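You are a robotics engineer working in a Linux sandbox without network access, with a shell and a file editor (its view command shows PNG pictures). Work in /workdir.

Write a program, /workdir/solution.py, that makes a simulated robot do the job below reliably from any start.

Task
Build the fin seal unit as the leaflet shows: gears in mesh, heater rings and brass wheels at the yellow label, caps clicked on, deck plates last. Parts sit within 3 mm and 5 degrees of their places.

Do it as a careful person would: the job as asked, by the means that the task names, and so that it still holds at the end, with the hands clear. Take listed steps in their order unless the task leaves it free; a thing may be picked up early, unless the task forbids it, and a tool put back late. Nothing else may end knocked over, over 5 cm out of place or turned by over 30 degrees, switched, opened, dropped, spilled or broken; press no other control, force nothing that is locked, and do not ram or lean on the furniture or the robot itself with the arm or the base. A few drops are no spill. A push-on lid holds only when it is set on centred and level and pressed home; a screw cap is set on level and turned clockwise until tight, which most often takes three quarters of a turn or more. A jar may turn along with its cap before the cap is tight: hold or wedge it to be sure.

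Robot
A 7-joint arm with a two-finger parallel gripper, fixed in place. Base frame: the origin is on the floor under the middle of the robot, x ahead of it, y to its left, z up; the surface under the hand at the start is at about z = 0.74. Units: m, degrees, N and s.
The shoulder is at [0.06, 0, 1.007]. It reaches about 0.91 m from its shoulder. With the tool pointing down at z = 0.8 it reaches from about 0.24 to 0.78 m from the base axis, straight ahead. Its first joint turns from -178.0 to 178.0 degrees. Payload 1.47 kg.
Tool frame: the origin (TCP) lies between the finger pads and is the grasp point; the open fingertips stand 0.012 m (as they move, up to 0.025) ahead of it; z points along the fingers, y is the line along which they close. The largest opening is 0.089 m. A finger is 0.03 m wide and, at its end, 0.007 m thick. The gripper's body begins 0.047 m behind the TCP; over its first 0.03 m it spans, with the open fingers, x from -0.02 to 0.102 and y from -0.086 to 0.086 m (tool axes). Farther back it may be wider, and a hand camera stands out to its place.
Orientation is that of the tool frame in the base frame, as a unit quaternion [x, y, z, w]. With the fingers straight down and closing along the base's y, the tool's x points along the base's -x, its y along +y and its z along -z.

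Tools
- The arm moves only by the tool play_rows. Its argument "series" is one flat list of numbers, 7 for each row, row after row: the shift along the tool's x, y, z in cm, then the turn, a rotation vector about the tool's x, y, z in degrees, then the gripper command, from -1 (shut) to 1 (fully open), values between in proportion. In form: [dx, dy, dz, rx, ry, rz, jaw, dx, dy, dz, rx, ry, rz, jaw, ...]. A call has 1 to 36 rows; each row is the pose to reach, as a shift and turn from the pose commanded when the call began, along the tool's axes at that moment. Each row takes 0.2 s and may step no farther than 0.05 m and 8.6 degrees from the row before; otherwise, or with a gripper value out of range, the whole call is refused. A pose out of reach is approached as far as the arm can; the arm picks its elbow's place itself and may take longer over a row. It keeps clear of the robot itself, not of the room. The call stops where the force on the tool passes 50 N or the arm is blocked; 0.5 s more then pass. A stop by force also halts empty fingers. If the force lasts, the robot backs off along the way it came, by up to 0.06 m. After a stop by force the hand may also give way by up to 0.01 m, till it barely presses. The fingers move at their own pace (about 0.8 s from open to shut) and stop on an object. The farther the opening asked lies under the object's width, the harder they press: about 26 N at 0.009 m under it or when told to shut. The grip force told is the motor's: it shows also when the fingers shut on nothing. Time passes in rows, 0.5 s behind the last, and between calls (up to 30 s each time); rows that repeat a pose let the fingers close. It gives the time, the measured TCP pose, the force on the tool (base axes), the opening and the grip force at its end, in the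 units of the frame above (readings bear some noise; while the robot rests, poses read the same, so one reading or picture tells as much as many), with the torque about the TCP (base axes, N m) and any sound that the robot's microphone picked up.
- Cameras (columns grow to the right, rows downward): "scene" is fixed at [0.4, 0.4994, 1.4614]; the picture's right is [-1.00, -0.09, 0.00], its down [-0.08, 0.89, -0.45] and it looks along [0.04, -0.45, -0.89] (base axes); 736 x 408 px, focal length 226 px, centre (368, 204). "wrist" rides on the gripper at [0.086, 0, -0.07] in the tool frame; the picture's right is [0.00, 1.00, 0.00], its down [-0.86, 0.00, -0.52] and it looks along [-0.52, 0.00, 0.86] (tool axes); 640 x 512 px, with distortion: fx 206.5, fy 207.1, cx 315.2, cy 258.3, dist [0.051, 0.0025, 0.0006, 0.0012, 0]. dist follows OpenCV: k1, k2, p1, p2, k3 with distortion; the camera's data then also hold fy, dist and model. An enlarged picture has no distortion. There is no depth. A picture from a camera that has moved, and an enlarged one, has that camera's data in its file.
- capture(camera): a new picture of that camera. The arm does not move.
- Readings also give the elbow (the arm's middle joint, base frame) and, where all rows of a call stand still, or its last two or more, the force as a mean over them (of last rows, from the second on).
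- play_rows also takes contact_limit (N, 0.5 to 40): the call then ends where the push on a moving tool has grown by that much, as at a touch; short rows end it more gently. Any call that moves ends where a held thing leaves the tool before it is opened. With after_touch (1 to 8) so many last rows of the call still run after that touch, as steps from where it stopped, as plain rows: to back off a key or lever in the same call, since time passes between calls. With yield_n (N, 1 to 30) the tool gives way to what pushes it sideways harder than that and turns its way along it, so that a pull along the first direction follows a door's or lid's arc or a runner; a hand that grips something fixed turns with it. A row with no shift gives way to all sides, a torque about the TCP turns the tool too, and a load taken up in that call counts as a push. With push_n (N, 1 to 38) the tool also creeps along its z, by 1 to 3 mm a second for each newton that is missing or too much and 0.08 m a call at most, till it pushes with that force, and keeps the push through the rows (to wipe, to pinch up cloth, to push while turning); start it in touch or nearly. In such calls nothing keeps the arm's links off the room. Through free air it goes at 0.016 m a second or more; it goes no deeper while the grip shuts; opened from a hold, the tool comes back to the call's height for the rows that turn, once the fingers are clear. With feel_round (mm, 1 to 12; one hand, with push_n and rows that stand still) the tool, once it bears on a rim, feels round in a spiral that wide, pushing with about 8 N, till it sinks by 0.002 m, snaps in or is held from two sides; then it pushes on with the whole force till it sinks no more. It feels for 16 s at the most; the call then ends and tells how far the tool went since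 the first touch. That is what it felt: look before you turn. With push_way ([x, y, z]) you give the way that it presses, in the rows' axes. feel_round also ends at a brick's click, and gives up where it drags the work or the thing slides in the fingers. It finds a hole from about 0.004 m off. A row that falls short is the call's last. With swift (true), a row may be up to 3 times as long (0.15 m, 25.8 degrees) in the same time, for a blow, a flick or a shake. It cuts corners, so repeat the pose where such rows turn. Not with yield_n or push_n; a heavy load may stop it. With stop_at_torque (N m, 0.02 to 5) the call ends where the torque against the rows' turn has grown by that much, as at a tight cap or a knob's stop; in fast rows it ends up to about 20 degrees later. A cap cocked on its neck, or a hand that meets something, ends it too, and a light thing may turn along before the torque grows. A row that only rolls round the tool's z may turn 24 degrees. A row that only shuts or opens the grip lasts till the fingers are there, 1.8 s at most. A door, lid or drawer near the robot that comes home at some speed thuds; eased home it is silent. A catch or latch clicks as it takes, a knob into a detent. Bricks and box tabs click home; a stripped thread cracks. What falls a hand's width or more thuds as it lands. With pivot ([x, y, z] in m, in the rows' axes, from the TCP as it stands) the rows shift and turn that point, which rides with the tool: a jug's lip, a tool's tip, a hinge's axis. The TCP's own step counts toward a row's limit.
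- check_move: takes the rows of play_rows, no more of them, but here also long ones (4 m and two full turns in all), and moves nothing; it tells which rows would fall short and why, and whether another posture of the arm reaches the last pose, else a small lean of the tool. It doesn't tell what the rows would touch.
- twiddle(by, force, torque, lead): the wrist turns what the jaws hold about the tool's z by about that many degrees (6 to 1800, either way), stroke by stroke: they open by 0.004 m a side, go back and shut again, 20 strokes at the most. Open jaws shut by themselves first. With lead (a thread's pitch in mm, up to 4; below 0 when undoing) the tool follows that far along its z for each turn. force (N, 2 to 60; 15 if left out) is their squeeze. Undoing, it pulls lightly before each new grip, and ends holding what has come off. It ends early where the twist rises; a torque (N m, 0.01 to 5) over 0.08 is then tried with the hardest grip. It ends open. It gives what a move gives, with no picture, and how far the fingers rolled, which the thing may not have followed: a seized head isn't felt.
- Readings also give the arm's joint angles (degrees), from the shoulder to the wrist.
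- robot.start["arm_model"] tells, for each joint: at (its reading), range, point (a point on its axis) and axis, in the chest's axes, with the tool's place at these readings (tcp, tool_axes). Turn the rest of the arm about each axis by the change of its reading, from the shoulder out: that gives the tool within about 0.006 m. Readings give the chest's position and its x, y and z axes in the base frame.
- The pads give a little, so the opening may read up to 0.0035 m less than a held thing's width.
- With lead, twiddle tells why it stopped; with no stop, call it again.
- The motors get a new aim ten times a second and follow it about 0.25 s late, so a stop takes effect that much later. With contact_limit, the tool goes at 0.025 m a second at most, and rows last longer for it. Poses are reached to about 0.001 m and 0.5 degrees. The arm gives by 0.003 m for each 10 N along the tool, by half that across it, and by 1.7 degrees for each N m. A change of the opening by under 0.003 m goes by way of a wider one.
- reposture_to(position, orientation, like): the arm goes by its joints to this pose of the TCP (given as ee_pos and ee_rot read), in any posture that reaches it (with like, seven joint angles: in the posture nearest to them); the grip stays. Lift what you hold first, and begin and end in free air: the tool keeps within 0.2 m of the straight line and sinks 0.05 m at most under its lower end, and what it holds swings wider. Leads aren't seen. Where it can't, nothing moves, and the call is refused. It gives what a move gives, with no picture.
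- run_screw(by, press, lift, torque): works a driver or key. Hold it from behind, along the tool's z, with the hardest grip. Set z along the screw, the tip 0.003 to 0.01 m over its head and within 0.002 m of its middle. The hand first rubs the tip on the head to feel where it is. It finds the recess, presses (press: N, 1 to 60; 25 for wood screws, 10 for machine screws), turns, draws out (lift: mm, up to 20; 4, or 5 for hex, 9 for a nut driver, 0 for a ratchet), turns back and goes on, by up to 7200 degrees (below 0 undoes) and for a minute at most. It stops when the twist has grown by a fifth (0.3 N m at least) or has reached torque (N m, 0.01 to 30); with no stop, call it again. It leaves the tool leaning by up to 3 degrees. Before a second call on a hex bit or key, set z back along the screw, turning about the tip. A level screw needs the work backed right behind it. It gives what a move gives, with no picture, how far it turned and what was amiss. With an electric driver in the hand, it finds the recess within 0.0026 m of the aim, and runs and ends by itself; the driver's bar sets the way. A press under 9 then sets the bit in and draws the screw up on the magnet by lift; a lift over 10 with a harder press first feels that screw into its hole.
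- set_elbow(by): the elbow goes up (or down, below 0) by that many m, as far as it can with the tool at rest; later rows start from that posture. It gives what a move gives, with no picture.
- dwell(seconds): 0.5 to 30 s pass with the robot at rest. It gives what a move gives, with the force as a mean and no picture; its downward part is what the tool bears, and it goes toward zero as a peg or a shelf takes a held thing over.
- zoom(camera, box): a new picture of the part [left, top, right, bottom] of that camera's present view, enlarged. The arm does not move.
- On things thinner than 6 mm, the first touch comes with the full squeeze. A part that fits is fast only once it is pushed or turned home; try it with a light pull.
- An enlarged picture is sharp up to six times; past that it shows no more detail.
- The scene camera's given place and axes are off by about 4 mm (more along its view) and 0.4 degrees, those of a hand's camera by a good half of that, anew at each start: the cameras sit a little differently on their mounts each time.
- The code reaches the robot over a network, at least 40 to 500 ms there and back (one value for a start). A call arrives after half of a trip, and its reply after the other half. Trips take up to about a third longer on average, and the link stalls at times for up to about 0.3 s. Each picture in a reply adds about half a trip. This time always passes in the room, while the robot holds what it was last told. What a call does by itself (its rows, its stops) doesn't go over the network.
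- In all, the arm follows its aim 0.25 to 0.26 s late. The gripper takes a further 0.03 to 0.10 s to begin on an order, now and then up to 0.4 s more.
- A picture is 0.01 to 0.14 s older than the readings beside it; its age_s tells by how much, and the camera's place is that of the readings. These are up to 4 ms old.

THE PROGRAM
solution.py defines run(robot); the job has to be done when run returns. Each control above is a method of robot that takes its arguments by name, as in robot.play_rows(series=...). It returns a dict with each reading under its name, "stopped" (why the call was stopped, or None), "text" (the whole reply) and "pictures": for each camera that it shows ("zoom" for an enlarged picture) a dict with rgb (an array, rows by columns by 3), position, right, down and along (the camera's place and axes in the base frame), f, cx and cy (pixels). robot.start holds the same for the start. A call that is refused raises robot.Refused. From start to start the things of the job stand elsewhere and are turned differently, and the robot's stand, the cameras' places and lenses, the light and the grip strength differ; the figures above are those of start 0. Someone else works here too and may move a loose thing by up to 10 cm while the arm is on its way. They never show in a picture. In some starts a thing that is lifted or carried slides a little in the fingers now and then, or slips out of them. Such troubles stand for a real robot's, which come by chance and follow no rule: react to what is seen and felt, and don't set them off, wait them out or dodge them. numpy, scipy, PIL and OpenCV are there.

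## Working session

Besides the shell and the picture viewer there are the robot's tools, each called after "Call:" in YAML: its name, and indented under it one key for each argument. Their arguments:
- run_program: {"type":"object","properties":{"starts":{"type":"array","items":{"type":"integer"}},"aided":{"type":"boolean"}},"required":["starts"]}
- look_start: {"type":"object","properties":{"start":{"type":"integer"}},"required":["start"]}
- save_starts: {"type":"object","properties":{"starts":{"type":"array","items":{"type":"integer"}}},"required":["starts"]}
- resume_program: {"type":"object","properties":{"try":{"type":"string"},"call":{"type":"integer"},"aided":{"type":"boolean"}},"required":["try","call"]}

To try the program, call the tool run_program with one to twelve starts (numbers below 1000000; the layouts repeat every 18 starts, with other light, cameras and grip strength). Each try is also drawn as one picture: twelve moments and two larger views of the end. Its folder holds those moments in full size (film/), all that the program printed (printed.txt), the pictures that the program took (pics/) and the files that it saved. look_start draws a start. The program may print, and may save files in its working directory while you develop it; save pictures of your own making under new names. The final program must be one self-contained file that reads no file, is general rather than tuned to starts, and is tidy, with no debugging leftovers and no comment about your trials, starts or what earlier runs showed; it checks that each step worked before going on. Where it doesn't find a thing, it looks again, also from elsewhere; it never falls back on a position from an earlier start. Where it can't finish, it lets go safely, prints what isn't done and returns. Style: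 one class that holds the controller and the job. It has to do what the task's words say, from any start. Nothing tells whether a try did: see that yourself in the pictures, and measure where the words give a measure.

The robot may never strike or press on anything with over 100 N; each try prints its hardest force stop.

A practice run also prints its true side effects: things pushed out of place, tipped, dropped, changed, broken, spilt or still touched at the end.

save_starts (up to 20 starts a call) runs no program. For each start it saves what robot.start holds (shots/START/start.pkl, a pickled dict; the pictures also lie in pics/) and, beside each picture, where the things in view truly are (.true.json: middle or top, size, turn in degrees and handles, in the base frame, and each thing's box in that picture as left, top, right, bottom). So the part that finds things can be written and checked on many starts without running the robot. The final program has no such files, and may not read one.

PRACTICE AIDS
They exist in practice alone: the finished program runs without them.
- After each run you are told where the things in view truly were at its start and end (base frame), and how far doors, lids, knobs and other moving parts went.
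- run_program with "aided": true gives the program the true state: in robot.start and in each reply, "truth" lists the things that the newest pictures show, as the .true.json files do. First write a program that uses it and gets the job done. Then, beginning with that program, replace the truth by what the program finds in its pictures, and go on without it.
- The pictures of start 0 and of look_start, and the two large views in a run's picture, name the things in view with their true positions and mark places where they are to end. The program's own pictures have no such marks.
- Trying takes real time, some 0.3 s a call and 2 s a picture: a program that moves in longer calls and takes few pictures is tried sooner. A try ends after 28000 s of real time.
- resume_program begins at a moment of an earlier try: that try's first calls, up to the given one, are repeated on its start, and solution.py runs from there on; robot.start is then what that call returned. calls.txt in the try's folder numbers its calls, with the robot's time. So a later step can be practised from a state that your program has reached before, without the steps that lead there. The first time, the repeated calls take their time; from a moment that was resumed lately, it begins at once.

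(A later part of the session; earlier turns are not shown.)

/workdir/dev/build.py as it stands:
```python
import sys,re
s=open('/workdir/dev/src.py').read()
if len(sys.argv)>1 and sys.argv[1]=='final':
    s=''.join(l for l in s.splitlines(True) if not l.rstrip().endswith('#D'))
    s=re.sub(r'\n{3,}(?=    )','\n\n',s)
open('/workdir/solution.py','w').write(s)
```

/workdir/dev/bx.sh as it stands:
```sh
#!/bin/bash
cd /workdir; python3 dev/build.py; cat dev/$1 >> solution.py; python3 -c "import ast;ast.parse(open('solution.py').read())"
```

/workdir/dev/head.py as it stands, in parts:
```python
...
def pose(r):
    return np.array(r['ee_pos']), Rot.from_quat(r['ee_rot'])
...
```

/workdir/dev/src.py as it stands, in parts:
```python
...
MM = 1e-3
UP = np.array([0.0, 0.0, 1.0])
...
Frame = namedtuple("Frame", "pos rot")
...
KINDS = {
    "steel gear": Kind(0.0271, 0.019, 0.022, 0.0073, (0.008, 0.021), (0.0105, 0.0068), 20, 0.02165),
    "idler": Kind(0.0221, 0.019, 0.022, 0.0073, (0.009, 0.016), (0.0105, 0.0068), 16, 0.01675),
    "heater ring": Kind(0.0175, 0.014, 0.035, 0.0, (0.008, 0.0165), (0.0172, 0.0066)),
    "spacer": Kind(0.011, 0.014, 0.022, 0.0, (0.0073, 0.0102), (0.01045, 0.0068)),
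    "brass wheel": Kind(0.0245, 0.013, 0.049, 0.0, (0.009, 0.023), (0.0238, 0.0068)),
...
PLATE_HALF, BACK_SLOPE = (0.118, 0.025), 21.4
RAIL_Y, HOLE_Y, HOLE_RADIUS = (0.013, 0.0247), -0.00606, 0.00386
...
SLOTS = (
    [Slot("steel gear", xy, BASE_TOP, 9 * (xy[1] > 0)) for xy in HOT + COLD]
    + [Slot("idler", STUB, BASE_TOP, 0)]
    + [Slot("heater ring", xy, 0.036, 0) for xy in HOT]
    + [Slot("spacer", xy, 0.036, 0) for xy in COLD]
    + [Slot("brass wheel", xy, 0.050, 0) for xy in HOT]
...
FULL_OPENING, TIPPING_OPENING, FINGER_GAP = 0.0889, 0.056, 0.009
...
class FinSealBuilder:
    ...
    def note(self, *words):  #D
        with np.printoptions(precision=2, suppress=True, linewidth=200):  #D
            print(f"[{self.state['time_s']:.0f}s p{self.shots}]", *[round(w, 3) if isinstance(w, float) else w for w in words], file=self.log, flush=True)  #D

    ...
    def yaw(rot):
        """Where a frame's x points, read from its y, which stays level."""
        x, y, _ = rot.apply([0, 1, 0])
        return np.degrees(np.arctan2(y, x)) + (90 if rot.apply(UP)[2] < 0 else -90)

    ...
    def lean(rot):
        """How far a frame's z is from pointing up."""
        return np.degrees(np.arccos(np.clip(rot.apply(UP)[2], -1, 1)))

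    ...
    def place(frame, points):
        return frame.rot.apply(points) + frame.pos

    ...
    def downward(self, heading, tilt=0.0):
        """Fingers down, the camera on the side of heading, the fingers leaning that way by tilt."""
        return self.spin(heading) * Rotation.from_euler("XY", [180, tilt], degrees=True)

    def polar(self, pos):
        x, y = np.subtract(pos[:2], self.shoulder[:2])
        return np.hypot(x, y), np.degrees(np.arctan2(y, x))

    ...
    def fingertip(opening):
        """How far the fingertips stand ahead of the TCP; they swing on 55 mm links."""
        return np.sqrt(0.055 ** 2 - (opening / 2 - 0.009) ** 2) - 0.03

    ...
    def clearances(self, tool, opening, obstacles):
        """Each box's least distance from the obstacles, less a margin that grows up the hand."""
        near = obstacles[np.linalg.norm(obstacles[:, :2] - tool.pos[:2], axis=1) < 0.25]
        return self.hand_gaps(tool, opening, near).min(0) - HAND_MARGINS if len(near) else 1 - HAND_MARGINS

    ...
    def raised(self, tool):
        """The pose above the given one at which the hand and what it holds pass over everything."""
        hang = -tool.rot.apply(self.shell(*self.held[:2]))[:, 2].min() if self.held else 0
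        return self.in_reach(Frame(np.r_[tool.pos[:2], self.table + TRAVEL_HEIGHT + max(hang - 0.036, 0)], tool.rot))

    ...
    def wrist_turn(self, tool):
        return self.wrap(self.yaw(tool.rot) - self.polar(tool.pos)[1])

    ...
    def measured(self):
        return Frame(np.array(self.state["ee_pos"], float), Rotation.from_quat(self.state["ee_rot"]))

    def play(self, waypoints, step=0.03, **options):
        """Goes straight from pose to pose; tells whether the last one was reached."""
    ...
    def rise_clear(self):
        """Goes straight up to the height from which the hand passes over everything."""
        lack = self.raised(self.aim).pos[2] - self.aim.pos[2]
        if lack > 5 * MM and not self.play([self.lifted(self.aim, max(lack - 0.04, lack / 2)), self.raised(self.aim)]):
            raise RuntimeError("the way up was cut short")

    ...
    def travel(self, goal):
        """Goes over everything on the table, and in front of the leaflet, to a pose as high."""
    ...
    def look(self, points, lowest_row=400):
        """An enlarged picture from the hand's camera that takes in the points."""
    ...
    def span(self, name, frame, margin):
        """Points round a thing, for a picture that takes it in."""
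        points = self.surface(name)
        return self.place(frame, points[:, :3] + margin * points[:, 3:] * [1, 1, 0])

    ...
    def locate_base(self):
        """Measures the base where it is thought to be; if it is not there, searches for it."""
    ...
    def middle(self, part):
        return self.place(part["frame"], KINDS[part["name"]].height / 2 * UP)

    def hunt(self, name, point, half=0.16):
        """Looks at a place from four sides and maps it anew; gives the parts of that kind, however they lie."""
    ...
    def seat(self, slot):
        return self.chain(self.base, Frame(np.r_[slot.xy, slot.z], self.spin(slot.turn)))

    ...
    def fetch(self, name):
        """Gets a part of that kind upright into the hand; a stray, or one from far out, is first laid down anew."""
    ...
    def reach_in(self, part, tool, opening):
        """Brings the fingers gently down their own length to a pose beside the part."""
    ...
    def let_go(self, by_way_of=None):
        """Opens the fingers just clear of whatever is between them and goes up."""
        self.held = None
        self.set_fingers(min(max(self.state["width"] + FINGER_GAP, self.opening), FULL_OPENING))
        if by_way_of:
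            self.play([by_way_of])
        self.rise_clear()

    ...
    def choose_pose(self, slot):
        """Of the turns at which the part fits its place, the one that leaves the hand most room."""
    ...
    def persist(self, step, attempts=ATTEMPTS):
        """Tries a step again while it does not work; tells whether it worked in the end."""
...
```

```bash
cd /workdir && for s in 1066 1067 1069; do echo == $s; grep -n -A40 'tipping room' runs/038_start$s/log.txt | cut -c1-170 | head -45; done
```

```text
== 1066
50:[250s p38] tipping room 3.279
51-[280s p38] at stray [-0.01 -0.63 -0.37] [-26.3, 13.7, 1.8, 134.0, -0.5, 32.1, 69.3]
52-[281s p39] tip [ 0.77 -0.07  2.33] [-0.9, -0.9, 3.5]
53-[282s p39] tip [ 1.31 -0.4   2.28] [0.3, 0.9, 2.6]
54-[283s p39] tip [ 1.46 -0.33  2.37] [1.2, 0.2, 3.3]
55-[284s p39] tip [ 0.75 -0.37  2.81] [-0.5, 0.9, 3.9]
56-[285s p39] tip [-0.35 -0.42  2.41] [-0.2, 0.3, 2.9]
57-[286s p39] tip [ 0.21 -0.16  1.42] [-1.2, -0.2, 1.0]
58-[286s p39] tip [ 0.29 -0.01  1.54] [-0.4, -0.1, 0.2]
59-[287s p39] tip [-0.19 -0.76  2.07] [0.5, -0.4, -0.2]
60-[288s p39] tip [-0.39 -0.41  1.6 ] [0.9, 0.2, -1.3]
61-[289s p39] tip [0.14 0.43 1.71] [-0.7, 0.2, -1.4]
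62-[290s p39] tip [-0.09 -0.45  1.19] [0.4, 0.1, 0.0]
63-[291s p39] tip [ 0.47 -0.33  2.23] [-0.4, 0.3, 0.6]
64-[292s p39] tip [-0.16  0.48  1.68] [0.0, 0.4, 0.4]
65-[292s p39] tip [-0.45  0.27  3.54] [-1.1, 1.3, 4.4]
66-[293s p39] tip [-0.5   0.2   1.61] [-0.2, 0.5, 0.1]
67-[296s p40] gripped 0.0 23.4 [-0.5, 0.4, -0.5] [0.02, -0.02, -0.03] [ 0.73 -0.5   1.77]
68-[296s p40] TROUBLE the deck plate is not between the fingers
69-[312s p44] lying deck plate 0.9631533 0.871 0.68 [ 375.64 -194.88  750.14] lean 0.251 False sunk 0.0
70-[312s p44] lying deck plate 0.9604789 0.813 0.692 [ 477.94 -185.67  744.01] lean 159.789 True sunk 0.0
71-[340s p48] lying deck plate 0.96278167 0.839 0.696 [ 477.75 -185.42  743.83] lean 160.06 True sunk 0.0
72-[340s p48] lying deck plate 0.92842454 0.873 0.677 [ 375.61 -194.76  750.14] lean 0.39 False sunk 0.0
73:[340s p48] tipping room 4.714
74-[365s p48] at stray [ 0.59 -0.15 -0.17] [-23.5, 13.5, -1.0, 134.0, 0.9, 32.5, 68.3]
75-[366s p49] tip [1.68 0.2  2.43] [0.8, 0.1, 4.1]
76-[366s p49] tip [ 2.03 -0.04  2.18] [1.0, 0.6, 3.6]
77-[367s p49] tip [ 1.87 -0.09  1.97] [0.3, 0.9, 3.1]
78-[368s p49] tip [ 2.06 -0.14  2.11] [-0.3, 1.7, 4.5]
79-[369s p49] tip [ 0.46 -0.3   1.81] [-0.1, -0.2, 3.1]
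80-[370s p49] tip [-0.17 -0.16  1.12] [-1.2, -0.3, 2.1]
81-[371s p49] tip [-0.7   0.08  0.94] [-1.6, -1.1, 1.6]
82-[372s p49] tip [-0.18  0.82 -0.13] [-1.4, 0.6, -0.9]
83-[372s p49] tip [-0.48 -0.14 -0.2 ] [0.4, 0.3, 0.5]
84-[373s p49] tip [-0.15 -0.12 -0.59] [0.2, 0.1, -0.4]
85-[374s p49] tip [-0.68 -0.6  -0.31] [-1.0, 0.6, 0.1]
86-[375s p49] tip [-0.42 -0.19 -0.17] [0.4, 0.9, -1.0]
87-[376s p49] tip [-0.85 -0.59 -0.02] [1.2, 0.7, 0.5]
88-[377s p49] tip [-1.14 -0.41  1.94] [-0.6, -0.6, 3.9]
89-[378s p49] tip [-0.9  -0.6  -0.19] [-0.7, 0.5, 0.4]
90-[381s p50] gripped 0.0 22.6 [-0.4, -0.7, -0.4] [-0.02, 0.0, -0.02] [ 0.45 -0.29  0.36]
91-[381s p50] TROUBLE the deck plate is not between the fingers
== 1067
25:[89s p21] tipping room -10.214
26-[89s p21] nudge 1076.089 room 3.0 [144.54 -83.45  26.63] 285.0 0.0 [-48.3  -12.94   0.  ]
27-[134s p21] at stray [-0.01 -0.6   0.82] [43.8, 32.8, -16.5, 108.9, 13.8, 40.3, 147.8]
28-[152s p27] lying deck plate 0.9597198 0.839 0.695 [400.5  375.01 743.3 ] lean 160.573 True sunk 0.0
29-[152s p27] lying deck plate 0.9224304 0.817 0.648 [337.38 270.46 749.27] lean 0.281 False sunk 0.0
30-[152s p27] lying deck plate 0.36905876 -0.0 0.649 [337.41 270.37 749.17] lean 0.263 False sunk 0.0
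31:[152s p27] tipping room -2.566
32-[152s p27] nudge 1088.465 room 3.0 [102.84 -95.87  26.71] 285.0 0.0 [-48.3  -12.94   0.  ]
33-[194s p27] at stray [ 0.75  0.92 -0.16] [47.8, 30.3, -15.9, 113.1, 13.1, 38.1, 151.8]
34-[210s p33] lying deck plate 0.97461385 0.907 0.5 [366.17 399.24 752.37] lean 6.914 True sunk 0.0
35-[210s p33] lying deck plate 0.9244811 0.718 0.582 [337.46 270.38 748.86] lean 1.503 False sunk 0.0
36-[210s p33] lying deck plate 0.34888867 0.012 0.272 [262.05 281.27 764.33] lean 51.915 True sunk 0.0
37-[210s p33] pinch 448 24.774 room 3.5 width 0.012 turn -95.665 x,y up [-0.   -6.87] miss, gap [0.74 0.  ]
38-[253s p33]    stopped: stopped in row 1: the force on the tool changed by as much as was asked; the commanded pose now lies on the row's line, as far along as the tool
39-[253s p33] at stray [-0.09  0.9   3.4 ] [58.0, 22.1, -5.4, 123.9, 2.5, 27.4, 94.5]
40-[255s p34] gripped 0.0 21.9 [1.0, 0.9, 6.9] [0.02, -0.02, 0.01] [-0.13  3.19  6.64]
41-[255s p34] TROUBLE the deck plate is not between the fingers
42-[269s p38] lying deck plate 0.9622364 0.815 0.704 [367.46 400.95 743.12] lean 160.228 True sunk 0.0
43-[269s p38] lying deck plate 0.95379806 0.738 0.586 [337.21 270.7  748.9 ] lean 1.054 False sunk 0.0
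44-[269s p38] lying deck plate 0.34168434 -0.024 0.292 [259.71 289.71 769.32] lean 52.31 True sunk 0.0
45-[304s p42] lying deck plate 0.96806896 0.735 0.573 [337.44 270.5  749.22] lean 1.335 False sunk 0.0
46-[304s p42] lying deck plate 0.9619144 0.813 0.691 [367.26 400.86 743.19] lean 160.649 True sunk 0.0
47-[304s p42] lying deck plate 0.34371805 -0.028 0.291 [288.83 278.15 759.72] lean 128.541 True sunk 0.0
48:[304s p42] tipping room -2.288
49-[304s p42] nudge 1090.729 room 3.0 [-202.22 -112.49   26.6 ] -15.0 0.0 [ 48.3  -12.94   0.  ]
50-[338s p42] at stray [-0.33  1.38  0.06] [66.0, 36.9, -2.4, 100.0, 2.1, 43.4, 131.3]
51-[355s p48] lying deck plate 0.9624445 0.833 0.7 [365.66 395.22 743.21] lean 160.957 True sunk 0.0
52-[355s p48] lying deck plate 0.9307339 0.85 0.685 [337.49 270.54 749.35] lean 0.458 False sunk 0.0
53-[355s p48] lying deck plate 0.3135547 0.006 0.351 [284.43 258.36 764.94] lean 52.65 True sunk 0.0
54:[355s p48] tipping room -2.299
55-[355s p48] nudge 1085.553 room 3.0 [-189.49 -115.43   26.62] 255.0 0.0 [ 48.3  -12.94   0.  ]
56-[388s p48] at stray [ 0.57 -0.61  0.24] [57.3, 35.6, 6.5, 102.7, -5.7, 42.1, -134.7]
57-[404s p54] lying deck plate 0.96373475 0.865 0.691 [337.39 270.62 749.26] lean 0.807 False sunk 0.0
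58-[404s p54] lying deck plate 0.9623349 0.826 0.703 [363.23 390.9  743.34] lean 161.041 True sunk 0.0
59-[404s p54] lying deck plate 0.30490574 -0.031 0.374 [290.68 275.19 754.84] lean 127.502 True sunk 0.0
60:[404s p54] tipping room -2.949
61-[404s p54] nudge 1086.486 room 1.557 [-194.65 -195.03   26.75] 15.0 0.0 [48.3  12.94  0.  ]
62-[438s p54] at stray [-1.41  0.28  0.41] [64.4, 25.1, 3.1, 120.2, -2.1, 34.8, 107.3]
63-[454s p60] lying deck plate 0.9617708 0.841 0.705 [403.86 362.06 743.63] lean 160.491 True sunk 0.0
64-[454s p60] lying deck plate 0.9279549 0.837 0.672 [337.57 270.67 749.7 ] lean 0.384 False sunk 0.0
65-[454s p60] lying deck plate 0.33057937 -0.0 0.454 [329.52 262.49 749.97] lean 3.678 False sunk 0.0
66:[454s p60] tipping room -2.107
67-[454s p60] nudge 1093.491 room 3.0 [ 114.55 -105.2    27.04] 195.0 0.0 [-48.3  -12.94   0.  ]
68-[486s p60] at stray [ 0.5  -0.24  0.01] [32.7, 28.0, -1.4, 115.4, 1.2, 36.8, -110.8]
69-[503s p66] lying deck plate 0.961813 0.835 0.705 [368.42 391.81 743.18] lean 160.51 True sunk 0.0
== 1069
26:[116s p22] tipping room 4.383
27-[153s p22] at stray [-0.03  0.6   0.14] [41.0, 14.6, 8.1, 132.7, -4.0, 33.0, -79.9]
28-[155s p23] tip [1.24 1.23 2.54] [1.0, -0.5, 4.5]
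29-[156s p23] tip [1.01 1.31 2.68] [0.9, -1.2, 4.0]
30-[157s p23] tip [1.46 2.16 1.98] [0.6, -0.6, 5.0]
31-[158s p23] tip [0.92 1.61 2.82] [1.0, -0.8, 6.6]
32-[159s p23] tip [0.06 0.83 1.92] [0.0, -0.6, 3.2]
33-[160s p23] tip [0.28 0.53 1.03] [-1.2, -0.4, 2.6]
34-[161s p23] tip [-0.5   0.13  0.35] [0.4, -1.0, 2.2]
35-[163s p23] tip [ 0.46 -0.73 -0.52] [0.3, 0.2, -0.6]
36-[164s p23] tip [ 0.28 -0.34 -0.59] [0.0, 0.3, -0.7]
37-[165s p23] tip [-0.02 -0.57 -0.98] [-0.1, -0.1, 0.7]
38-[166s p23] tip [-0.9 -0.6 -0.4] [-0.2, 0.0, -0.8]
39-[167s p23] tip [-0.44 -0.1  -0.17] [-0.1, -0.9, 0.6]
40-[168s p23] tip [0.07 0.04 0.89] [-0.7, -1.0, 2.6]
41-[170s p23] tip [-0.23  0.24  2.74] [-1.7, -1.2, 6.4]
42-[170s p23] tip [ 0.47 -0.58 -0.58] [0.3, 0.4, -0.2]
43-[174s p24] gripped 0.0 17.8 [0.0, -0.3, 1.1] [0.01, -0.01, 0.0] [ 0.42  0.07 -0.93]
44-[174s p24] TROUBLE the deck plate is not between the fingers
45-[191s p28] lying deck plate 0.9608981 0.833 0.682 [367.8  352.72 743.47] lean 160.443 True sunk 0.0
46-[191s p28] lying deck plate 0.91567814 0.815 0.634 [269.55 256.84 748.97] lean 0.78 False sunk 0.0
47-[191s p28] lying deck plate 0.32416967 -0.006 0.399 [261.28 248.04 750.42] lean 4.965 True sunk 0.0
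48-[230s p32] lying deck plate 0.9602253 0.831 0.683 [367.67 352.83 743.48] lean 160.886 True sunk 0.0
49-[230s p32] lying deck plate 0.91537666 0.798 0.621 [269.53 256.76 749.05] lean 0.766 False sunk 0.0
50-[230s p32] lying deck plate 0.321193 -0.0 0.622 [269.5  256.79 749.12] lean 0.304 False sunk 0.0
51:[230s p32] tipping room 2.5
52-[266s p32] at stray [-0.72 -0.42  0.14] [31.3, 16.1, 17.6, 131.4, -8.9, 33.7, -76.7]
53-[268s p33] tip [0.93 1.82 3.04] [-0.4, 1.0, 5.8]
54-[269s p33] tip [0.81 1.29 3.18] [-0.6, 1.8, 3.9]
55-[270s p33] tip [0.97 1.34 2.88] [-0.5, 1.0, 2.8]
56-[271s p33] tip [0.73 0.88 3.22] [-0.1, -0.1, 6.0]
57-[272s p33] tip [0.28 0.79 2.32] [-0.2, 0.5, 4.7]
58-[273s p33] tip [-0.5  -0.01  1.73] [-1.0, 0.5, 4.4]
59-[274s p33] tip [-0.77 -0.61  1.15] [-1.4, 0.2, 3.2]
60-[275s p33] tip [-0.21 -1.18  1.28] [-0.3, -0.2, 2.9]
61-[276s p33] tip [-0.29 -1.49 -0.29] [-0.2, -0.2, -0.6]
62-[277s p33] tip [ 0.62 -0.33 -0.08] [0.0, 0.1, -0.2]
63-[278s p33] tip [ 0.45 -0.46  0.  ] [-0.1, 0.5, 0.1]
64-[279s p33] tip [ 0.21  0.13 -0.07] [0.3, 0.6, -0.3]
65-[280s p33] tip [ 0.42 -0.43  0.49] [-0.8, 0.1, -0.2]
66-[281s p33] tip [-0.18 -0.73  1.64] [0.2, 0.0, 2.5]
67-[283s p33] tip [ 0.03 -0.86  0.62] [-0.1, 0.8, 0.2]
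68-[286s p34] gripped 0.0 17.6 [-0.1, -0.3, -0.2] [0.01, 0.02, -0.02] [-0.79  0.71 -0.93]
69-[286s p34] TROUBLE the deck plate is not between the fingers
```

```bash
cd /workdir && python3 dev/sh.py 038_start1069 22-24,33-34 3 1.0 2>&1 | tail -2; ls runs/038_start1069 | head -20; cat dev/sh.py
```

```text
calls.txt
film
film.png
log.txt
pics
printed.txt
solution.py
v001_view_at.pkl
v002_view_at.pkl
v003_view_at.pkl
v004_view_at.pkl
v005_view_at.pkl
v006_view_at.pkl
v007_view_at.pkl
v008_measure_base.pkl
v009_measure_base.pkl
v010_measure_base.pkl
v011_measure_base.pkl
v012_measure_base.pkl
v013_sight.pkl
from off import *
run,tag=sys.argv[1:3]; cols=int(sys.argv[3]) if len(sys.argv)>3 else 5; sc=float(sys.argv[4]) if len(sys.argv)>4 else 0.5
fs=[]
for t in tag.split(','):
    if t[0].isdigit():
        a,_,b=t.partition('-'); fs+=[f for k in range(int(a),int(b or a)+1) for f in glob.glob(f'runs/{run}/v{k:03d}_*.pkl')]
    else: fs+=sorted(glob.glob(f'runs/{run}/v*_{t}.pkl'))
sheet([(pickle.load(open(f,'rb'))['picture']['rgb'],os.path.basename(f)[:-4]) for f in fs],'pics/a.png',cols,sc)
```

View /workdir/pics/a.png

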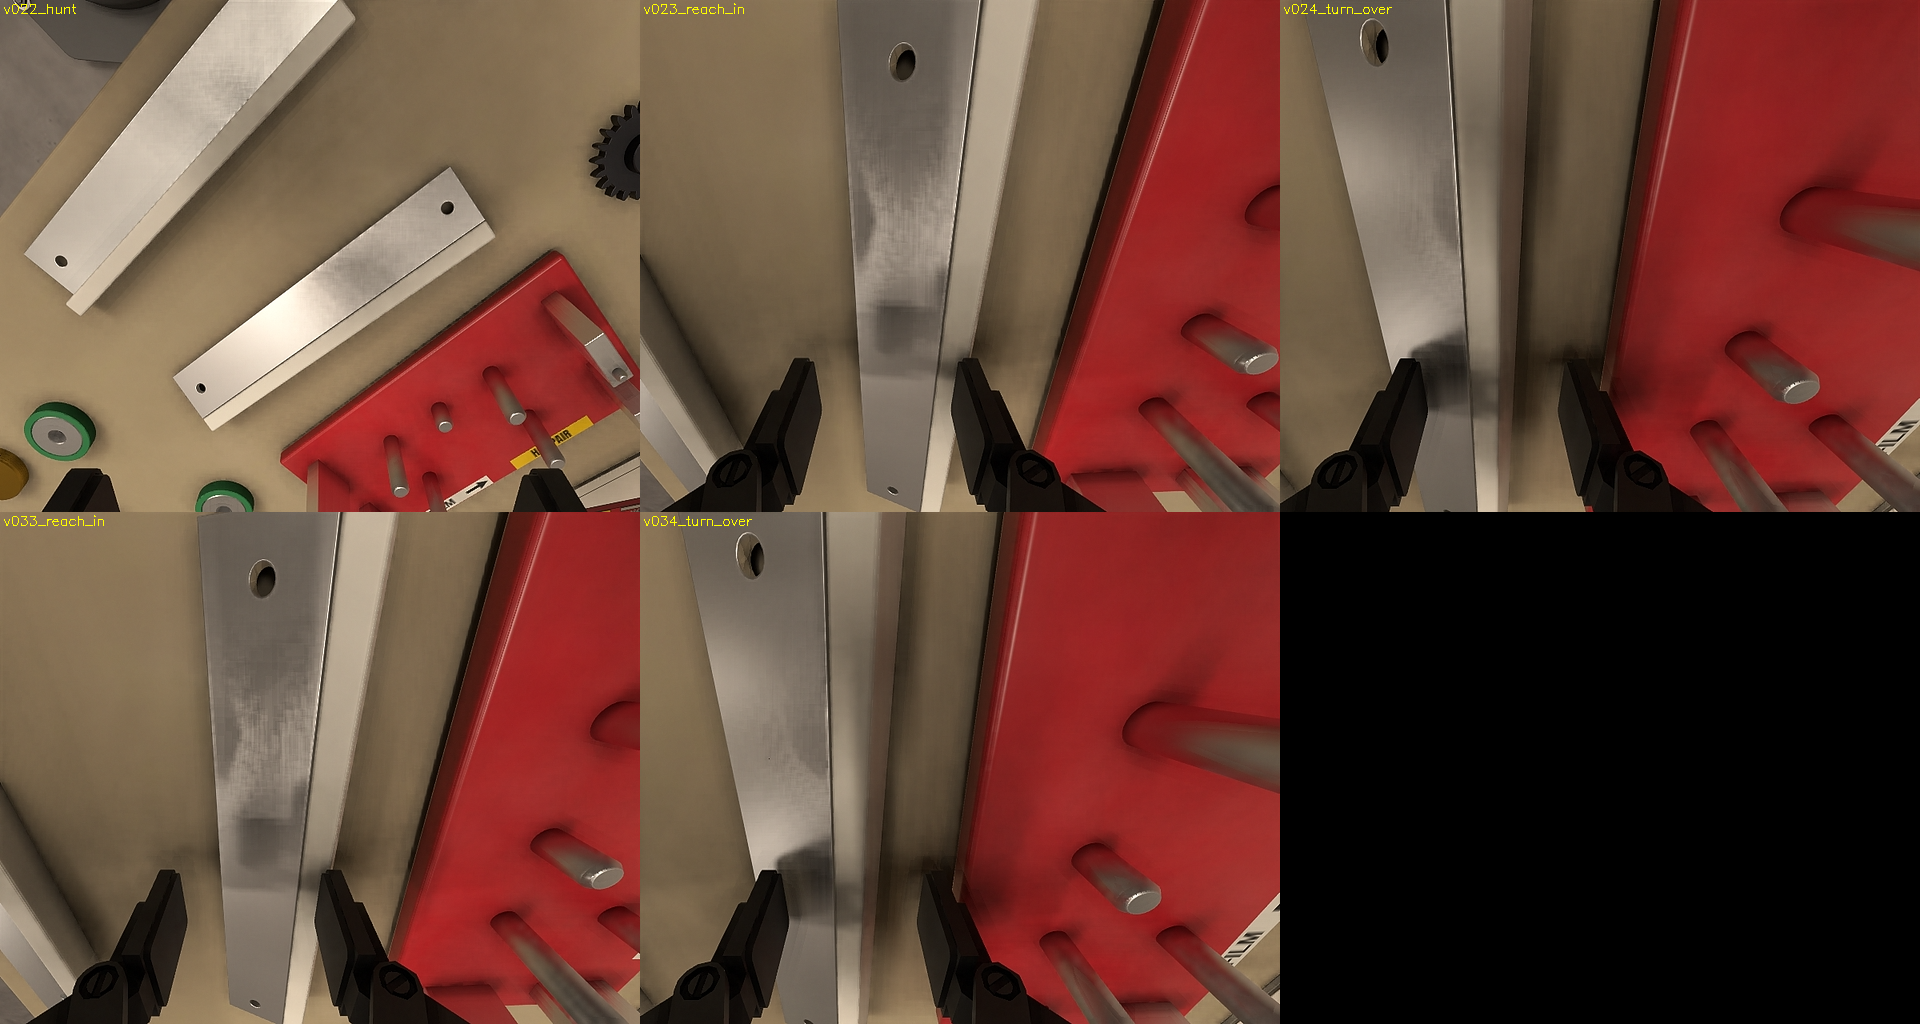

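```bash
cd /workdir && sed -n 205,246p dev/src.py && sed -n 296,480p dev/src.py && sed -n 1965,2032p dev/src.py
```

```text
            sides.append(np.hstack([a + share * (b - a), np.tile((b - a) / length, (count, 1))]))
        return np.vstack(sides)

    # ---------------------------------------------------------------- the hand's room

    @staticmethod
    def fingertip(opening):
        """How far the fingertips stand ahead of the TCP; they swing on 55 mm links."""
        return np.sqrt(0.055 ** 2 - (opening / 2 - 0.009) ** 2) - 0.03

    def hand_blocks(self, opening):
        """Boxes round the hand's +y half, from the fingertip up: two opposite corners each."""
        tip, half = self.fingertip(opening), opening / 2
        return np.array([
            [-0.015, half, tip - 0.0075, 0.015, half + 0.0075, tip],
            [-0.015, half, tip - 0.040, 0.015, half + 0.0145, tip - 0.0075],
            [-0.016, half, tip - 0.048, 0.016, half + 0.022, tip - 0.040],
            [-0.018, half, tip - 0.057, 0.018, half + 0.031, tip - 0.048],
            [-0.020, half, -0.077, 0.020, half + 0.042, tip - 0.057],
            [-0.030, -0.045, -0.140, 0.105, 0.045, -0.047],
            [-0.055, -0.055, -0.300, 0.055, 0.055, -0.085]])

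    def hand_corners(self, opening):
        """The corners of those boxes: by box, by half of the hand and by corner."""
        corners = np.array([list(itertools.product(*block.reshape(2, 3).T)) for block in self.hand_blocks(opening)])
        return np.stack([corners, corners * [1, -1, 1]], axis=1)

    def hand_gaps(self, tool, opening, points):
        """Each point's distance from each box of the hand."""
        blocks, p = self.hand_blocks(opening), self.local(tool, points)
        p[:, 1] = np.abs(p[:, 1])
        out = np.maximum(blocks[:, :3] - p[:, None], p[:, None] - blocks[:, 3:])
        return np.linalg.norm(np.maximum(out, 0), axis=2) + np.minimum(out.max(2), 0)

    def clearances(self, tool, opening, obstacles):
        """Each box's least distance from the obstacles, less a margin that grows up the hand."""
        near = obstacles[np.linalg.norm(obstacles[:, :2] - tool.pos[:2], axis=1) < 0.25]
        return self.hand_gaps(tool, opening, near).min(0) - HAND_MARGINS if len(near) else 1 - HAND_MARGINS

    def wrist_room(self, tool, obstacles):
        return np.linalg.norm(obstacles - self.place(tool, -WRIST_BACK * UP), axis=1).min() - 0.1

        """Points on the leaflet, the unit and the loose parts."""
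        return np.vstack([self.leaflet] + [self.shell(*thing, spacing) for thing in self.things(without)])

    def spare_reach(self, tool):
        """How much farther the arm could stretch at this pose."""
        axis = tool.rot.apply(UP)
        flange = tool.pos - WRIST_BACK * axis - self.shoulder
        side = flange - axis * (flange @ axis)
        return ARM_LENGTH - np.linalg.norm(flange - WRIST_SIDE * side / np.linalg.norm(side))

    def is_easy(self, tool):
        """Whether the arm takes this pose, and one above it, with the wrist well short of straight."""
        if min(self.spare_reach(tool), self.spare_reach(self.lifted(tool, 0.06))) < 0:
            return False
        wrist, span = self.place(tool, -WRIST_BACK * UP), ARM_LENGTH - self.spare_reach(tool)
        radius, bearing = self.polar(wrist)
        pitch = np.arctan2(self.shoulder[2] - wrist[2], radius - WRIST_SIDE) + np.arccos(
            min((span ** 2 + FOREARM ** 2 - UPPER_ARM ** 2) / (2 * span * FOREARM), 1))
        forearm = Rotation.from_euler("ZY", [bearing, np.degrees(pitch) + FOREARM_KINK], degrees=True)
        _, aside, up = forearm.inv().apply(tool.rot.apply(UP))
        return 0.4 * abs(aside) - up > 0.33 and abs(self.wrist_turn(tool)) < WRIST_TURN

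    def in_reach(self, tool):
        """The pose, drawn toward the robot as far as needed."""
        radius, bearing = self.polar(tool.pos)
        while radius > 0.3 and (self.spare_reach(tool) < 0
                                or self.clearances(tool, self.opening, self.leaflet).min() < 0):
            radius -= 2 * MM
            tool = Frame(self.around(radius, bearing, tool.pos[2]), tool.rot)
        return tool

    def raised(self, tool):
        """The pose above the given one at which the hand and what it holds pass over everything."""
        hang = -tool.rot.apply(self.shell(*self.held[:2]))[:, 2].min() if self.held else 0
        return self.in_reach(Frame(np.r_[tool.pos[:2], self.table + TRAVEL_HEIGHT + max(hang - 0.036, 0)], tool.rot))

    def leaned(self, tool, pivot):
        """The pose, leaning outward about the pivot by the few degrees that bring it within reach."""
        axis = self.spin(self.polar(tool.pos)[1]).apply([0, -1, 0])
        for _ in range(10):
            if self.spare_reach(self.lifted(tool, 0.04)) < -4 * MM:
                tool = self.turned(tool, pivot, 0.5 * axis)
        return tool

    def wrist_turn(self, tool):
        return self.wrap(self.yaw(tool.rot) - self.polar(tool.pos)[1])

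    # ---------------------------------------------------------------- motion

    def measured(self):
        return Frame(np.array(self.state["ee_pos"], float), Rotation.from_quat(self.state["ee_rot"]))

    def play(self, waypoints, step=0.03, **options):
        """Goes straight from pose to pose; tells whether the last one was reached."""
        poses = []
        for a, b in zip([self.aim] + waypoints, waypoints):
            shift, turn = b.pos - a.pos, (b.rot * a.rot.inv()).as_rotvec(degrees=True)
            count = 1 + int(max(np.linalg.norm(shift) / step, np.linalg.norm(turn) / 8))
            poses += [Frame(a.pos + s * shift, Rotation.from_rotvec(s * turn, degrees=True) * a.rot)
                      for s in np.arange(1, count + 1) / count]
        for first in range(0, len(poses), 20):
            batch, series = poses[first:first + 20], []
            for pose in batch:
                turn = (self.aim.rot.inv() * pose.rot).as_rotvec(degrees=True)
                series += [*100 * self.local(self.aim, pose.pos), *turn, 2 * self.opening / FULL_OPENING - 1]
            self.state = self.robot.play_rows(series=[float(x) for x in series], **options)
            now, way = self.measured(), batch[-1].pos - self.aim.pos
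            if not self.state["stopped"]:
                self.aim = batch[-1]
            elif "contact_limit" in options and way.any():
                self.aim = Frame(self.aim.pos + way * ((now.pos - self.aim.pos) @ way) / (way @ way), self.aim.rot)
            else:
                self.aim = now
            if self.state["stopped"] or self.state.get("heard"):  #D
                self.note("   stopped:", str(self.state["stopped"])[:150], "heard", self.state.get("heard"), "F", self.state["wrist_force"], now.pos * 1000, self.state["joint angles"])  #D
            self.clicked |= "snap" in str(self.state.get("heard"))
            self.check_grip()
            if self.state["stopped"]:
                return False
        return True

    def check_grip(self):
        """Notices a part that has slipped out of the fingers."""
        if self.held and self.state["width"] < self.held.width - 5 * MM:
            name, self.held, self.focus = self.held.name, None, self.measured().pos
            self.note(self.state["text"])  #D
            raise RuntimeError(f"the {name} slipped out of the fingers")

    def rise(self, by, **options):
        return self.play([self.lifted(self.aim, by)], **options)

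    def rise_clear(self):
        """Goes straight up to the height from which the hand passes over everything."""
        lack = self.raised(self.aim).pos[2] - self.aim.pos[2]
        if lack > 5 * MM and not self.play([self.lifted(self.aim, max(lack - 0.04, lack / 2)), self.raised(self.aim)]):
            raise RuntimeError("the way up was cut short")

    def settle(self, goal, within=0.6 * MM, lever=0.06):
        """Brings the measured pose, and not only the commanded one, to the goal."""
        for _ in range(4):
            now = self.measured()
            shift, turn = goal.pos - now.pos, goal.rot * now.rot.inv()
            if max(np.linalg.norm(shift * [1, 1, 0.5]), lever * turn.magnitude()) < within:
                break
            if not self.play([Frame(self.aim.pos + shift, turn * self.aim.rot)], contact_limit=8):
                raise RuntimeError("the hand met something")

    def set_fingers(self, opening):
        self.opening = opening
        self.play([self.aim])

    def posture(self, goal):
        """Goes by the joints, to the posture with the elbow up; tells whether there was a way."""
        like = [self.polar(goal.pos)[1], 0, 0, 100, 0, 80, -self.wrist_turn(goal)]
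        try:
            self.state = self.robot.reposture_to(position=goal.pos.tolist(), orientation=goal.rot.as_quat().tolist(),
                                                 like=[float(a) for a in like])
        except self.robot.Refused:
            self.note("   posture refused", goal.pos * 1000, self.state["joint angles"])  #D
            return False
        self.aim = self.measured() if self.state["stopped"] else goal
        self.note("   posture", self.state["stopped"], self.state["joint angles"])  #D
        self.check_grip()
        return not self.state["stopped"]

    def mend_posture(self):
        """Brings an elbow that has wandered to one side back up, high over the table."""
        bearing, turn = self.polar(self.aim.pos)[1], self.wrist_turn(self.aim)
        self.note("   mend", self.state["joint angles"])  #D
        for height, share in ((0.28, 1), (0.34, 0.5), (0.4, 0)):
            high = Frame(self.around(0.5, bearing, self.table + height), self.downward(bearing + share * turn))
            self.play([high], 0.048)
            if self.aim.pos[2] > self.table + 0.2 and self.posture(high):
                return

    def arc(self, start, goal):
        """Poses from start to goal round the robot, within the wrist's range and steeply leaning only at the ends."""
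        a, b = (np.r_[self.polar(f.pos), f.pos[2], self.wrist_turn(f),
                      np.degrees(np.arcsin(f.rot.apply([1, 0, 0])[2]))] for f in (start, goal))
        change = b - a
        length = np.linalg.norm([change[0], np.radians(change[1]) * max(a[0], b[0]), change[2]])
        count = 1 + int(max(length / 0.04, np.hypot(change[1] + change[3], change[4]) / 7.5))
        way = [a + change * i / count for i in range(1, count)]
        for pose in way:
            pose[4] = min(pose[4], max(0, *(end[4] - 3 * abs(pose[3] - end[3]) / 4 for end in (a, b))))
        return [self.in_reach(Frame(self.around(r, bearing, z), self.downward(bearing + turn, tilt)))
                for r, bearing, z, turn, tilt in way] + [goal]

    def travel(self, goal):
        """Goes over everything on the table, and in front of the leaflet, to a pose as high."""
        self.rise_clear()
        if abs(self.state["joint angles"][2]) > (75 if self.held else 40):
            self.mend_posture()
        path = self.arc(self.aim, goal)
        if min(self.clearances(pose, self.opening, self.leaflet).min() for pose in path) < 0.01:
            near, far = (Frame(self.around(min(self.polar(f.pos)[0], 0.54), self.polar(f.pos)[1], f.pos[2]), f.rot)
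                         for f in (self.aim, goal))
            path = self.arc(self.aim, near) + self.arc(near, far) + self.arc(far, goal)
        arrived, now = self.play(path, 0.048), self.measured()
        if not arrived or np.linalg.norm(now.pos - goal.pos) > 0.015:
            self.mend_posture()
            raise RuntimeError("the way was cut short")
        drift = Rotation.from_rotvec(0.3 * (now.rot * goal.rot.inv()).as_rotvec())
        self.aim = Frame(goal.pos + 0.3 * (now.pos - goal.pos), drift * goal.rot)

    # ---------------------------------------------------------------- pictures

    def look(self, points, lowest_row=400):
        """An enlarged picture from the hand's camera that takes in the points."""
        seen = (self.local(self.measured(), points) - self.eye) @ self.eye_axes.T
        xy = seen[:, :2] / np.maximum(seen[:, 2:], 0.3 * np.linalg.norm(seen, axis=1, keepdims=True))
        square = (xy ** 2).sum(1, keepdims=True)
        uv = (self.lens["f"] * xy * (1 + self.lens["dist"][0] * square) + [self.lens["cx"], self.lens["cy"]])
        uv = np.clip(uv, [90, 10], [540, lowest_row])
        middle, half = (uv.min(0) + uv.max(0)) / 2, max(44, *np.ptp(uv, axis=0) * [0.4, 0.5])
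        bottom = min(max(middle[1] + half, 2 * half), lowest_row)
        box = [middle[0] - 1.25 * half, max(bottom - 2 * half, 0), middle[0] + 1.25 * half, bottom]
        reply = self.robot.zoom(camera="wrist", box=[int(np.clip(x, 0, 640)) for x in box])
        picture = reply["pictures"]["zoom"]
        self.truth = reply.get("truth")  #D
        self.shots += 1  #D
        self.keep(sys._getframe(1).f_code.co_name, picture, held=self.held and (self.held[0], tuple(self.held[1])), done=[SLOTS.index(slot) for slot in self.done])  #D
        return self.prepare(picture)

    def prepare(self, picture):
    # ---------------------------------------------------------------- the job

    def recover(self, name):
        """Frees the hand after a step that did not work, and sees how things lie now."""
        self.failures.append((self.focus, self.aim))
        focus = self.focus
        if self.held:
            self.put_down()
        self.let_go()
        self.hunt(name, focus)

    def fit_next(self, attempt):
        """Fetches and fits the next part in the leaflet's order."""
        slot = SLOTS[len(self.done)]
        self.note("==", slot, attempt)  #D
        if attempt:
            self.recover(slot.name)
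        else:
            self.clicked, self.leniency = False, 0.0
        if not (attempt and (self.clicked or self.has_landed(slot))):
            self.fetch(slot.name)
            self.install(slot)
        for step in (self.press_from_above, self.try_cap):
            if slot.name == "cap" and not self.clicked:
                step(slot)
        self.done.append(slot)
        needed = {later.name for later in SLOTS[len(self.done):]}
        self.loose = [part for part in self.loose if part["name"] in needed
                      and np.linalg.norm(part["frame"].pos - self.seat(slot).pos) > 0.01]

    def withdraw(self, attempt):
        """Lays down whatever is held and takes the hand up and away from the unit."""
        if attempt:
            self.mend_posture()
        if self.held and attempt < 2:
            self.put_down()
        elif self.held:
            self.rise(self.table - self.aim.pos[2], contact_limit=4)
        self.let_go()
        bearing = self.polar(self.aim.pos)[1]
        self.travel(Frame(self.around(0.4, bearing, self.table + 0.28), self.downward(bearing + 90)))

    def persist(self, step, attempts=ATTEMPTS):
        """Tries a step again while it does not work; tells whether it worked in the end."""
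        for attempt in range(attempts):
            try:
                step(attempt)
                return True
            except (RuntimeError, self.robot.Refused, ValueError, cv2.error) as trouble:
                print(f"Attempt {attempt + 1}: {trouble}.")
                if not isinstance(trouble, RuntimeError):  #D
                    import traceback  #D
                    self.note("EXCEPTION", traceback.format_exc())  #D
                self.note("TROUBLE", trouble)  #D
        return False

    def build(self):
        if self.persist(lambda _: self.locate_base(), len(SWEEPS)):
            while len(self.done) < len(SLOTS) and self.persist(self.fit_next):
                pass
        if not self.persist(self.withdraw, 3):
            print("The hand could not withdraw.")
        missing = [slot.name for slot in SLOTS[len(self.done):]]
        print("Not fitted: " + ", ".join(missing) if missing else "The fin seal unit is built.")


def run(robot):
    FinSealBuilder(robot).build()
```

```bash
cd /workdir && cat > dev/exp_tip.py <<'EOF'


class Exp(FinSealBuilder):
    def true_plate(self, point):
        t = self.truth if isinstance(self.truth, list) else sum((self.truth or {}).values(), [])
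        ps = [p for p in t if p["name"] == "deck plate" and np.linalg.norm(np.subtract(p["centre"], point)) < 0.06]
        return min(ps, key=lambda p: np.linalg.norm(np.subtract(p["centre"], point))) if ps else None

    def searches(self, name):
        yield

    def trial(self, part, inset, press, last, stepwise):
        name, frame, opening = part["name"], part["frame"], TIPPING_OPENING
        height, rail = KINDS[name].height, PLATE_HALF[1] - RAIL_Y[0]
        foot, way = self.place(frame, [0, RAIL_Y[0], height]), frame.rot.apply([0, 1, 0]) * [1, 1, 0]
        foot[2], way = self.table, way / np.linalg.norm(way)
        tips = np.r_[(rail + 1j * height) * np.exp(1j * np.radians(np.linspace(BACK_SLOPE, 0, 3))) - inset,
                     rail + (1j * height - inset) * np.exp(-1j * np.radians(np.arange(10, 71, 10)))]
        presses = np.r_[2 * MM, 3 * MM, np.linspace(press, last, 8)]
        tips = np.r_[tips[0] + 1j * MM, tips - 1j * presses]
        rot = min((self.downward(self.yaw(frame.rot) + turn) for turn in (0, 180)),
                  key=lambda rot: abs(self.wrist_turn(Frame(foot, rot))))
        poses = [Frame(foot + (tip.real - opening / 2) * way + (tip.imag + self.fingertip(opening)) * UP, rot)
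                 for tip in tips]
        obstacles = self.obstacles(part)
        if min(self.clearances(pose, opening, obstacles).min() for pose in poses) < -2 * MM:
            print("no room")
            return False
        self.reach_in(part, poses[0], opening)
        slack = self.aim.pos - self.measured().pos
        out = []
        for batch in ([[p] for p in poses] if stepwise else [poses[1:]]):
            self.play([Frame(pose.pos + slack, self.aim.rot) for pose in batch] + 2 * [Frame(batch[-1].pos + slack, self.aim.rot)], 0.01)
            f = np.array(self.state["wrist_force"])
            self.look(self.span(name, frame, 0.02))
            p = self.true_plate(self.middle(part))
            tip = self.measured().pos - foot
            out.append((p and p["tilt"], p and round(1000 * (p["centre"] - foot) @ way), round(1000 * (tip @ way + opening / 2), 1),
                        round(1000 * (tip[2] - self.fingertip(opening)), 1), round(f @ way, 1), f[2]))
        self.note("TRIAL", inset * 1000, press * 1000, last * 1000, "\n" + "\n".join(" ".join(map(str, o)) for o in out))
        self.rise_clear()
        return True

    def build(self):
        rng = np.random.default_rng(int(abs(self.lens["f"] * 1000 + self.aim.pos[0] * 1e5)) % 100000)
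        self.persist(lambda _: self.locate_base(), 4)
        near = min((p for p in self.loose if p["name"] == "deck plate"), key=lambda p: np.linalg.norm(p["frame"].pos - self.base.pos))
        near["score"] = 1.05
        slot = min(SLOTS[-2:], key=lambda s: self.polar(self.seat(s).pos)[0])
        self.fetch("deck plate")
        goal = self.raised(self.choose_pose(slot))
        out = self.seat(slot).rot.apply([0, rng.uniform(0.012, 0.02), 0])
        self.travel(Frame(goal.pos + out, goal.rot))
        self.note("WEIGHT", self.robot.dwell(seconds=4)["wrist_force"])
        self.let_go()
        self.note("WEIGHT", self.robot.dwell(seconds=4)["wrist_force"])
        self.focus = self.aim.pos
        self.failures.append((self.base.pos, self.aim))
        sets = [(7, 3, 3), (5, 7, 3), (8, 8, 4), (3, 7, 3)]
        k0 = int(rng.integers(0, 4))
        for inset, press, last in sets[k0:] + sets[:k0]:
            found = [p for p in self.hunt("deck plate", self.focus) if self.lean(p["frame"].rot) > 150 and p["score"] > 0.7]
            if not found:
                print("not on its back")
                return
            self.focus = self.middle(found[0])
            print("trial", inset, press, last)
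            if not self.trial(found[0], inset * MM, press * MM, last * MM, True):
                return


def run(robot):
    Exp(robot).build()
EOF
dev/bx.sh exp_tip.py && echo built
```

```text
built
```

Call:
run_program:
  starts: [1069,1067]
  aided: true

```text
start 1069: the program ran to its end; ended at 106 s after 49 calls; force stops 0; side effects: none; picture: runs/039_start1069/film.png
truly, at the start (base frame, m): fin seal base middle [0.446, 0.46, 0.783], turned 136.0 degrees; steel gear middle [0.152, 0.397, 0.749], turned -93.0 degrees; plain spacer middle [0.056, 0.525, 0.747], turned 32.0 degrees; green pulling wheel middle [0.478, 0.153, 0.746], turned 54.0 degrees; steel gear middle [0.138, 0.523, 0.749], turned -133.0 degrees; green pulling wheel middle [0.55, 0.279, 0.746], turned -37.0 degrees; steel gear middle [0.25, 0.528, 0.749], turned 160.0 degrees; heater ring middle [0.751, 0.021, 0.747], turned 136.0 degrees; brass sealing wheel middle [0.525, 0.089, 0.746], turned 54.0 degrees; steel gear middle [0.2, 0.598, 0.749], turned 36.0 degrees; heater ring middle [0.665, 0.219, 0.747], turned 112.0 degrees; brass sealing wheel middle [0.589, 0.167, 0.746], turned -34.0 degrees; nylon idler gear middle [0.309, 0.597, 0.749], turned -46.0 degrees; deck plate middle [0.269, 0.257, 0.75], turned -44.0 degrees; deck plate middle [0.354, 0.312, 0.75], turned -47.0 degrees; shaft cap middle [0.243, 0.641, 0.747], turned 32.0 degrees
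truly, at the end (base frame, m): fin seal base middle [0.446, 0.46, 0.783], turned 136.0 degrees; steel gear middle [0.152, 0.397, 0.749], turned -93.0 degrees; plain spacer middle [0.056, 0.525, 0.747], turned 32.0 degrees; green pulling wheel middle [0.478, 0.153, 0.746], turned 54.0 degrees; steel gear middle [0.138, 0.523, 0.749], turned -133.0 degrees; plain spacer middle [0.009, 0.494, 0.747], turned -139.0 degrees; green pulling wheel middle [0.55, 0.279, 0.746], turned -37.0 degrees; steel gear middle [0.25, 0.528, 0.749], turned 160.0 degrees; heater ring middle [0.751, 0.021, 0.747], turned 136.0 degrees; brass sealing wheel middle [0.525, 0.089, 0.746], turned 54.0 degrees; steel gear middle [0.2, 0.598, 0.749], turned 36.0 degrees; heater ring middle [0.665, 0.219, 0.747], turned 112.0 degrees; brass sealing wheel middle [0.589, 0.167, 0.746], turned -34.0 degrees; nylon idler gear middle [0.309, 0.597, 0.749], turned -46.0 degrees; deck plate middle [0.269, 0.257, 0.75], turned -44.0 degrees; deck plate middle [0.365, 0.372, 0.745], turned 131.0 degrees
trial 8 8 4
no room

start 1067: the program crashed; ended at 119 s after 72 calls; force stops 0; side effects: none; picture: runs/039_start1067/film.png
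truly, at the start (base frame, m): fin seal base middle [0.525, 0.428, 0.783], turned -54.0 degrees; steel gear middle [0.233, 0.409, 0.749], turned 81.0 degrees; plain spacer middle [0.164, 0.438, 0.747], turned -105.0 degrees; green pulling wheel middle [0.514, 0.168, 0.746], turned 51.0 degrees; steel gear middle [0.15, 0.517, 0.749], turned 43.0 degrees; plain spacer middle [0.105, 0.67, 0.747], turned -62.0 degrees; green pulling wheel middle [0.578, 0.226, 0.746], turned -40.0 degrees; steel gear middle [0.359, 0.549, 0.749], turned -16.0 degrees; heater ring middle [0.732, 0.047, 0.747], turned -7.0 degrees; brass sealing wheel middle [0.619, 0.1, 0.746], turned -80.0 degrees; steel gear middle [0.276, 0.498, 0.749], turned 173.0 degrees; heater ring middle [0.863, 0.11, 0.747], turned 162.0 degrees; brass sealing wheel middle [0.689, 0.252, 0.746], turned -173.0 degrees; nylon idler gear middle [0.411, 0.657, 0.749], turned -172.0 degrees; deck plate middle [0.337, 0.27, 0.75], turned -44.0 degrees; deck plate middle [0.407, 0.337, 0.75], turned -45.0 degrees
truly, at the end (base frame, m): fin seal base middle [0.525, 0.428, 0.783], turned -54.0 degrees; steel gear middle [0.233, 0.409, 0.749], turned 81.0 degrees; plain spacer middle [0.164, 0.438, 0.747], turned -105.0 degrees; green pulling wheel middle [0.514, 0.168, 0.746], turned 51.0 degrees; steel gear middle [0.15, 0.517, 0.749], turned 43.0 degrees; plain spacer middle [0.105, 0.67, 0.747], turned -62.0 degrees; green pulling wheel middle [0.578, 0.226, 0.746], turned -40.0 degrees; steel gear middle [0.359, 0.549, 0.749], turned -16.0 degrees; heater ring middle [0.732, 0.047, 0.747], turned -7.0 degrees; brass sealing wheel middle [0.619, 0.1, 0.746], turned -80.0 degrees; steel gear middle [0.276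, 0.498, 0.749], turned 173.0 degrees; heater ring middle [0.863, 0.11, 0.747], turned 162.0 degrees; brass sealing wheel middle [0.689, 0.252, 0.746], turned -173.0 degrees; nylon idler gear middle [0.411, 0.657, 0.749], turned -172.0 degrees; deck plate middle [0.337, 0.27, 0.75], turned -44.0 degrees; deck plate middle [0.397, 0.326, 0.745], turned 128.0 degrees
trial 5 7 3
Traceback (most recent call last):
  File "solution.py", line 2105, in run
    Exp(robot).build()
    ~~~~~~~~~~~~~~~~^^
  File "solution.py", line 2100, in build
    if not self.trial(found[0], inset * MM, press * MM, last * MM, True):
           ~~~~~~~~~~^^^^^^^^^^^^^^^^^^^^^^^^^^^^^^^^^^^^^^^^^^^^^^^^^^^
  File "solution.py", line 2073, in trial
    self.rise_clear()
    ~~~~~~~~~~~~~~~^^
  File "solution.py", line 391, in rise_clear
    raise RuntimeError("the way up was cut short")
RuntimeError: the way up was cut short
```

```bash
cd /workdir && grep -h WEIGHT runs/039_start106*/log.txt; grep -A16 TRIAL runs/039_start1067/log.txt | cut -c1-260; tail -3 runs/039_start1067/calls.txt | cut -c1-300; ls runs/039_start1067 | tail -14
```

```text
[60s p13] WEIGHT [-0.4, -0.5, -0.9]
[66s p13] WEIGHT [-0.3, 0.3, 0.0]
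[80s p14] WEIGHT [-0.7, 0.2, -2.2]
[86s p14] WEIGHT [-0.2, 0.2, -0.6]
[118s p29] TRIAL 5.0 7.0 3.0 
158 -16 -1.3 23.6 -0.2 -0.7
160 -16 -0.3 22.7 0.0 4.5
173 -15 4.6 21.4 0.5 4.5
180 -13 10.4 18.5 2.7 8.4
180 -13 12.8 17.6 1.4 5.6
180 -13 14.7 17.3 0.4 3.1
180 -12 17.9 16.6 -0.8 3.7
180 -10 20.9 16.0 -1.3 4.4
180 -5 25.2 16.1 -1.8 6.5
180 -3 27.9 15.4 -3.6 9.6
179 0 31.5 14.5 -4.9 13.3
[119s p29]    stopped: stopped in row 3: the held thing left the tool; the commanded pose is now the measured one heard None F [0.6, 0.6, 3.6] [407.3 333.4 809.8] [40.8, 15.5, 3.0, 126.1, -1.2, 37.6, -83.6]
70 117.5 s play_rows
71 117.6 s zoom
72 118.8 s play_rows
v016_hunt.pkl
v017_hunt.pkl
v018_reach_in.pkl
v019_trial.pkl
v020_trial.pkl
v021_trial.pkl
v022_trial.pkl
v023_trial.pkl
v024_trial.pkl
v025_trial.pkl
v026_trial.pkl
v027_trial.pkl
v028_trial.pkl
v029_trial.pkl
```

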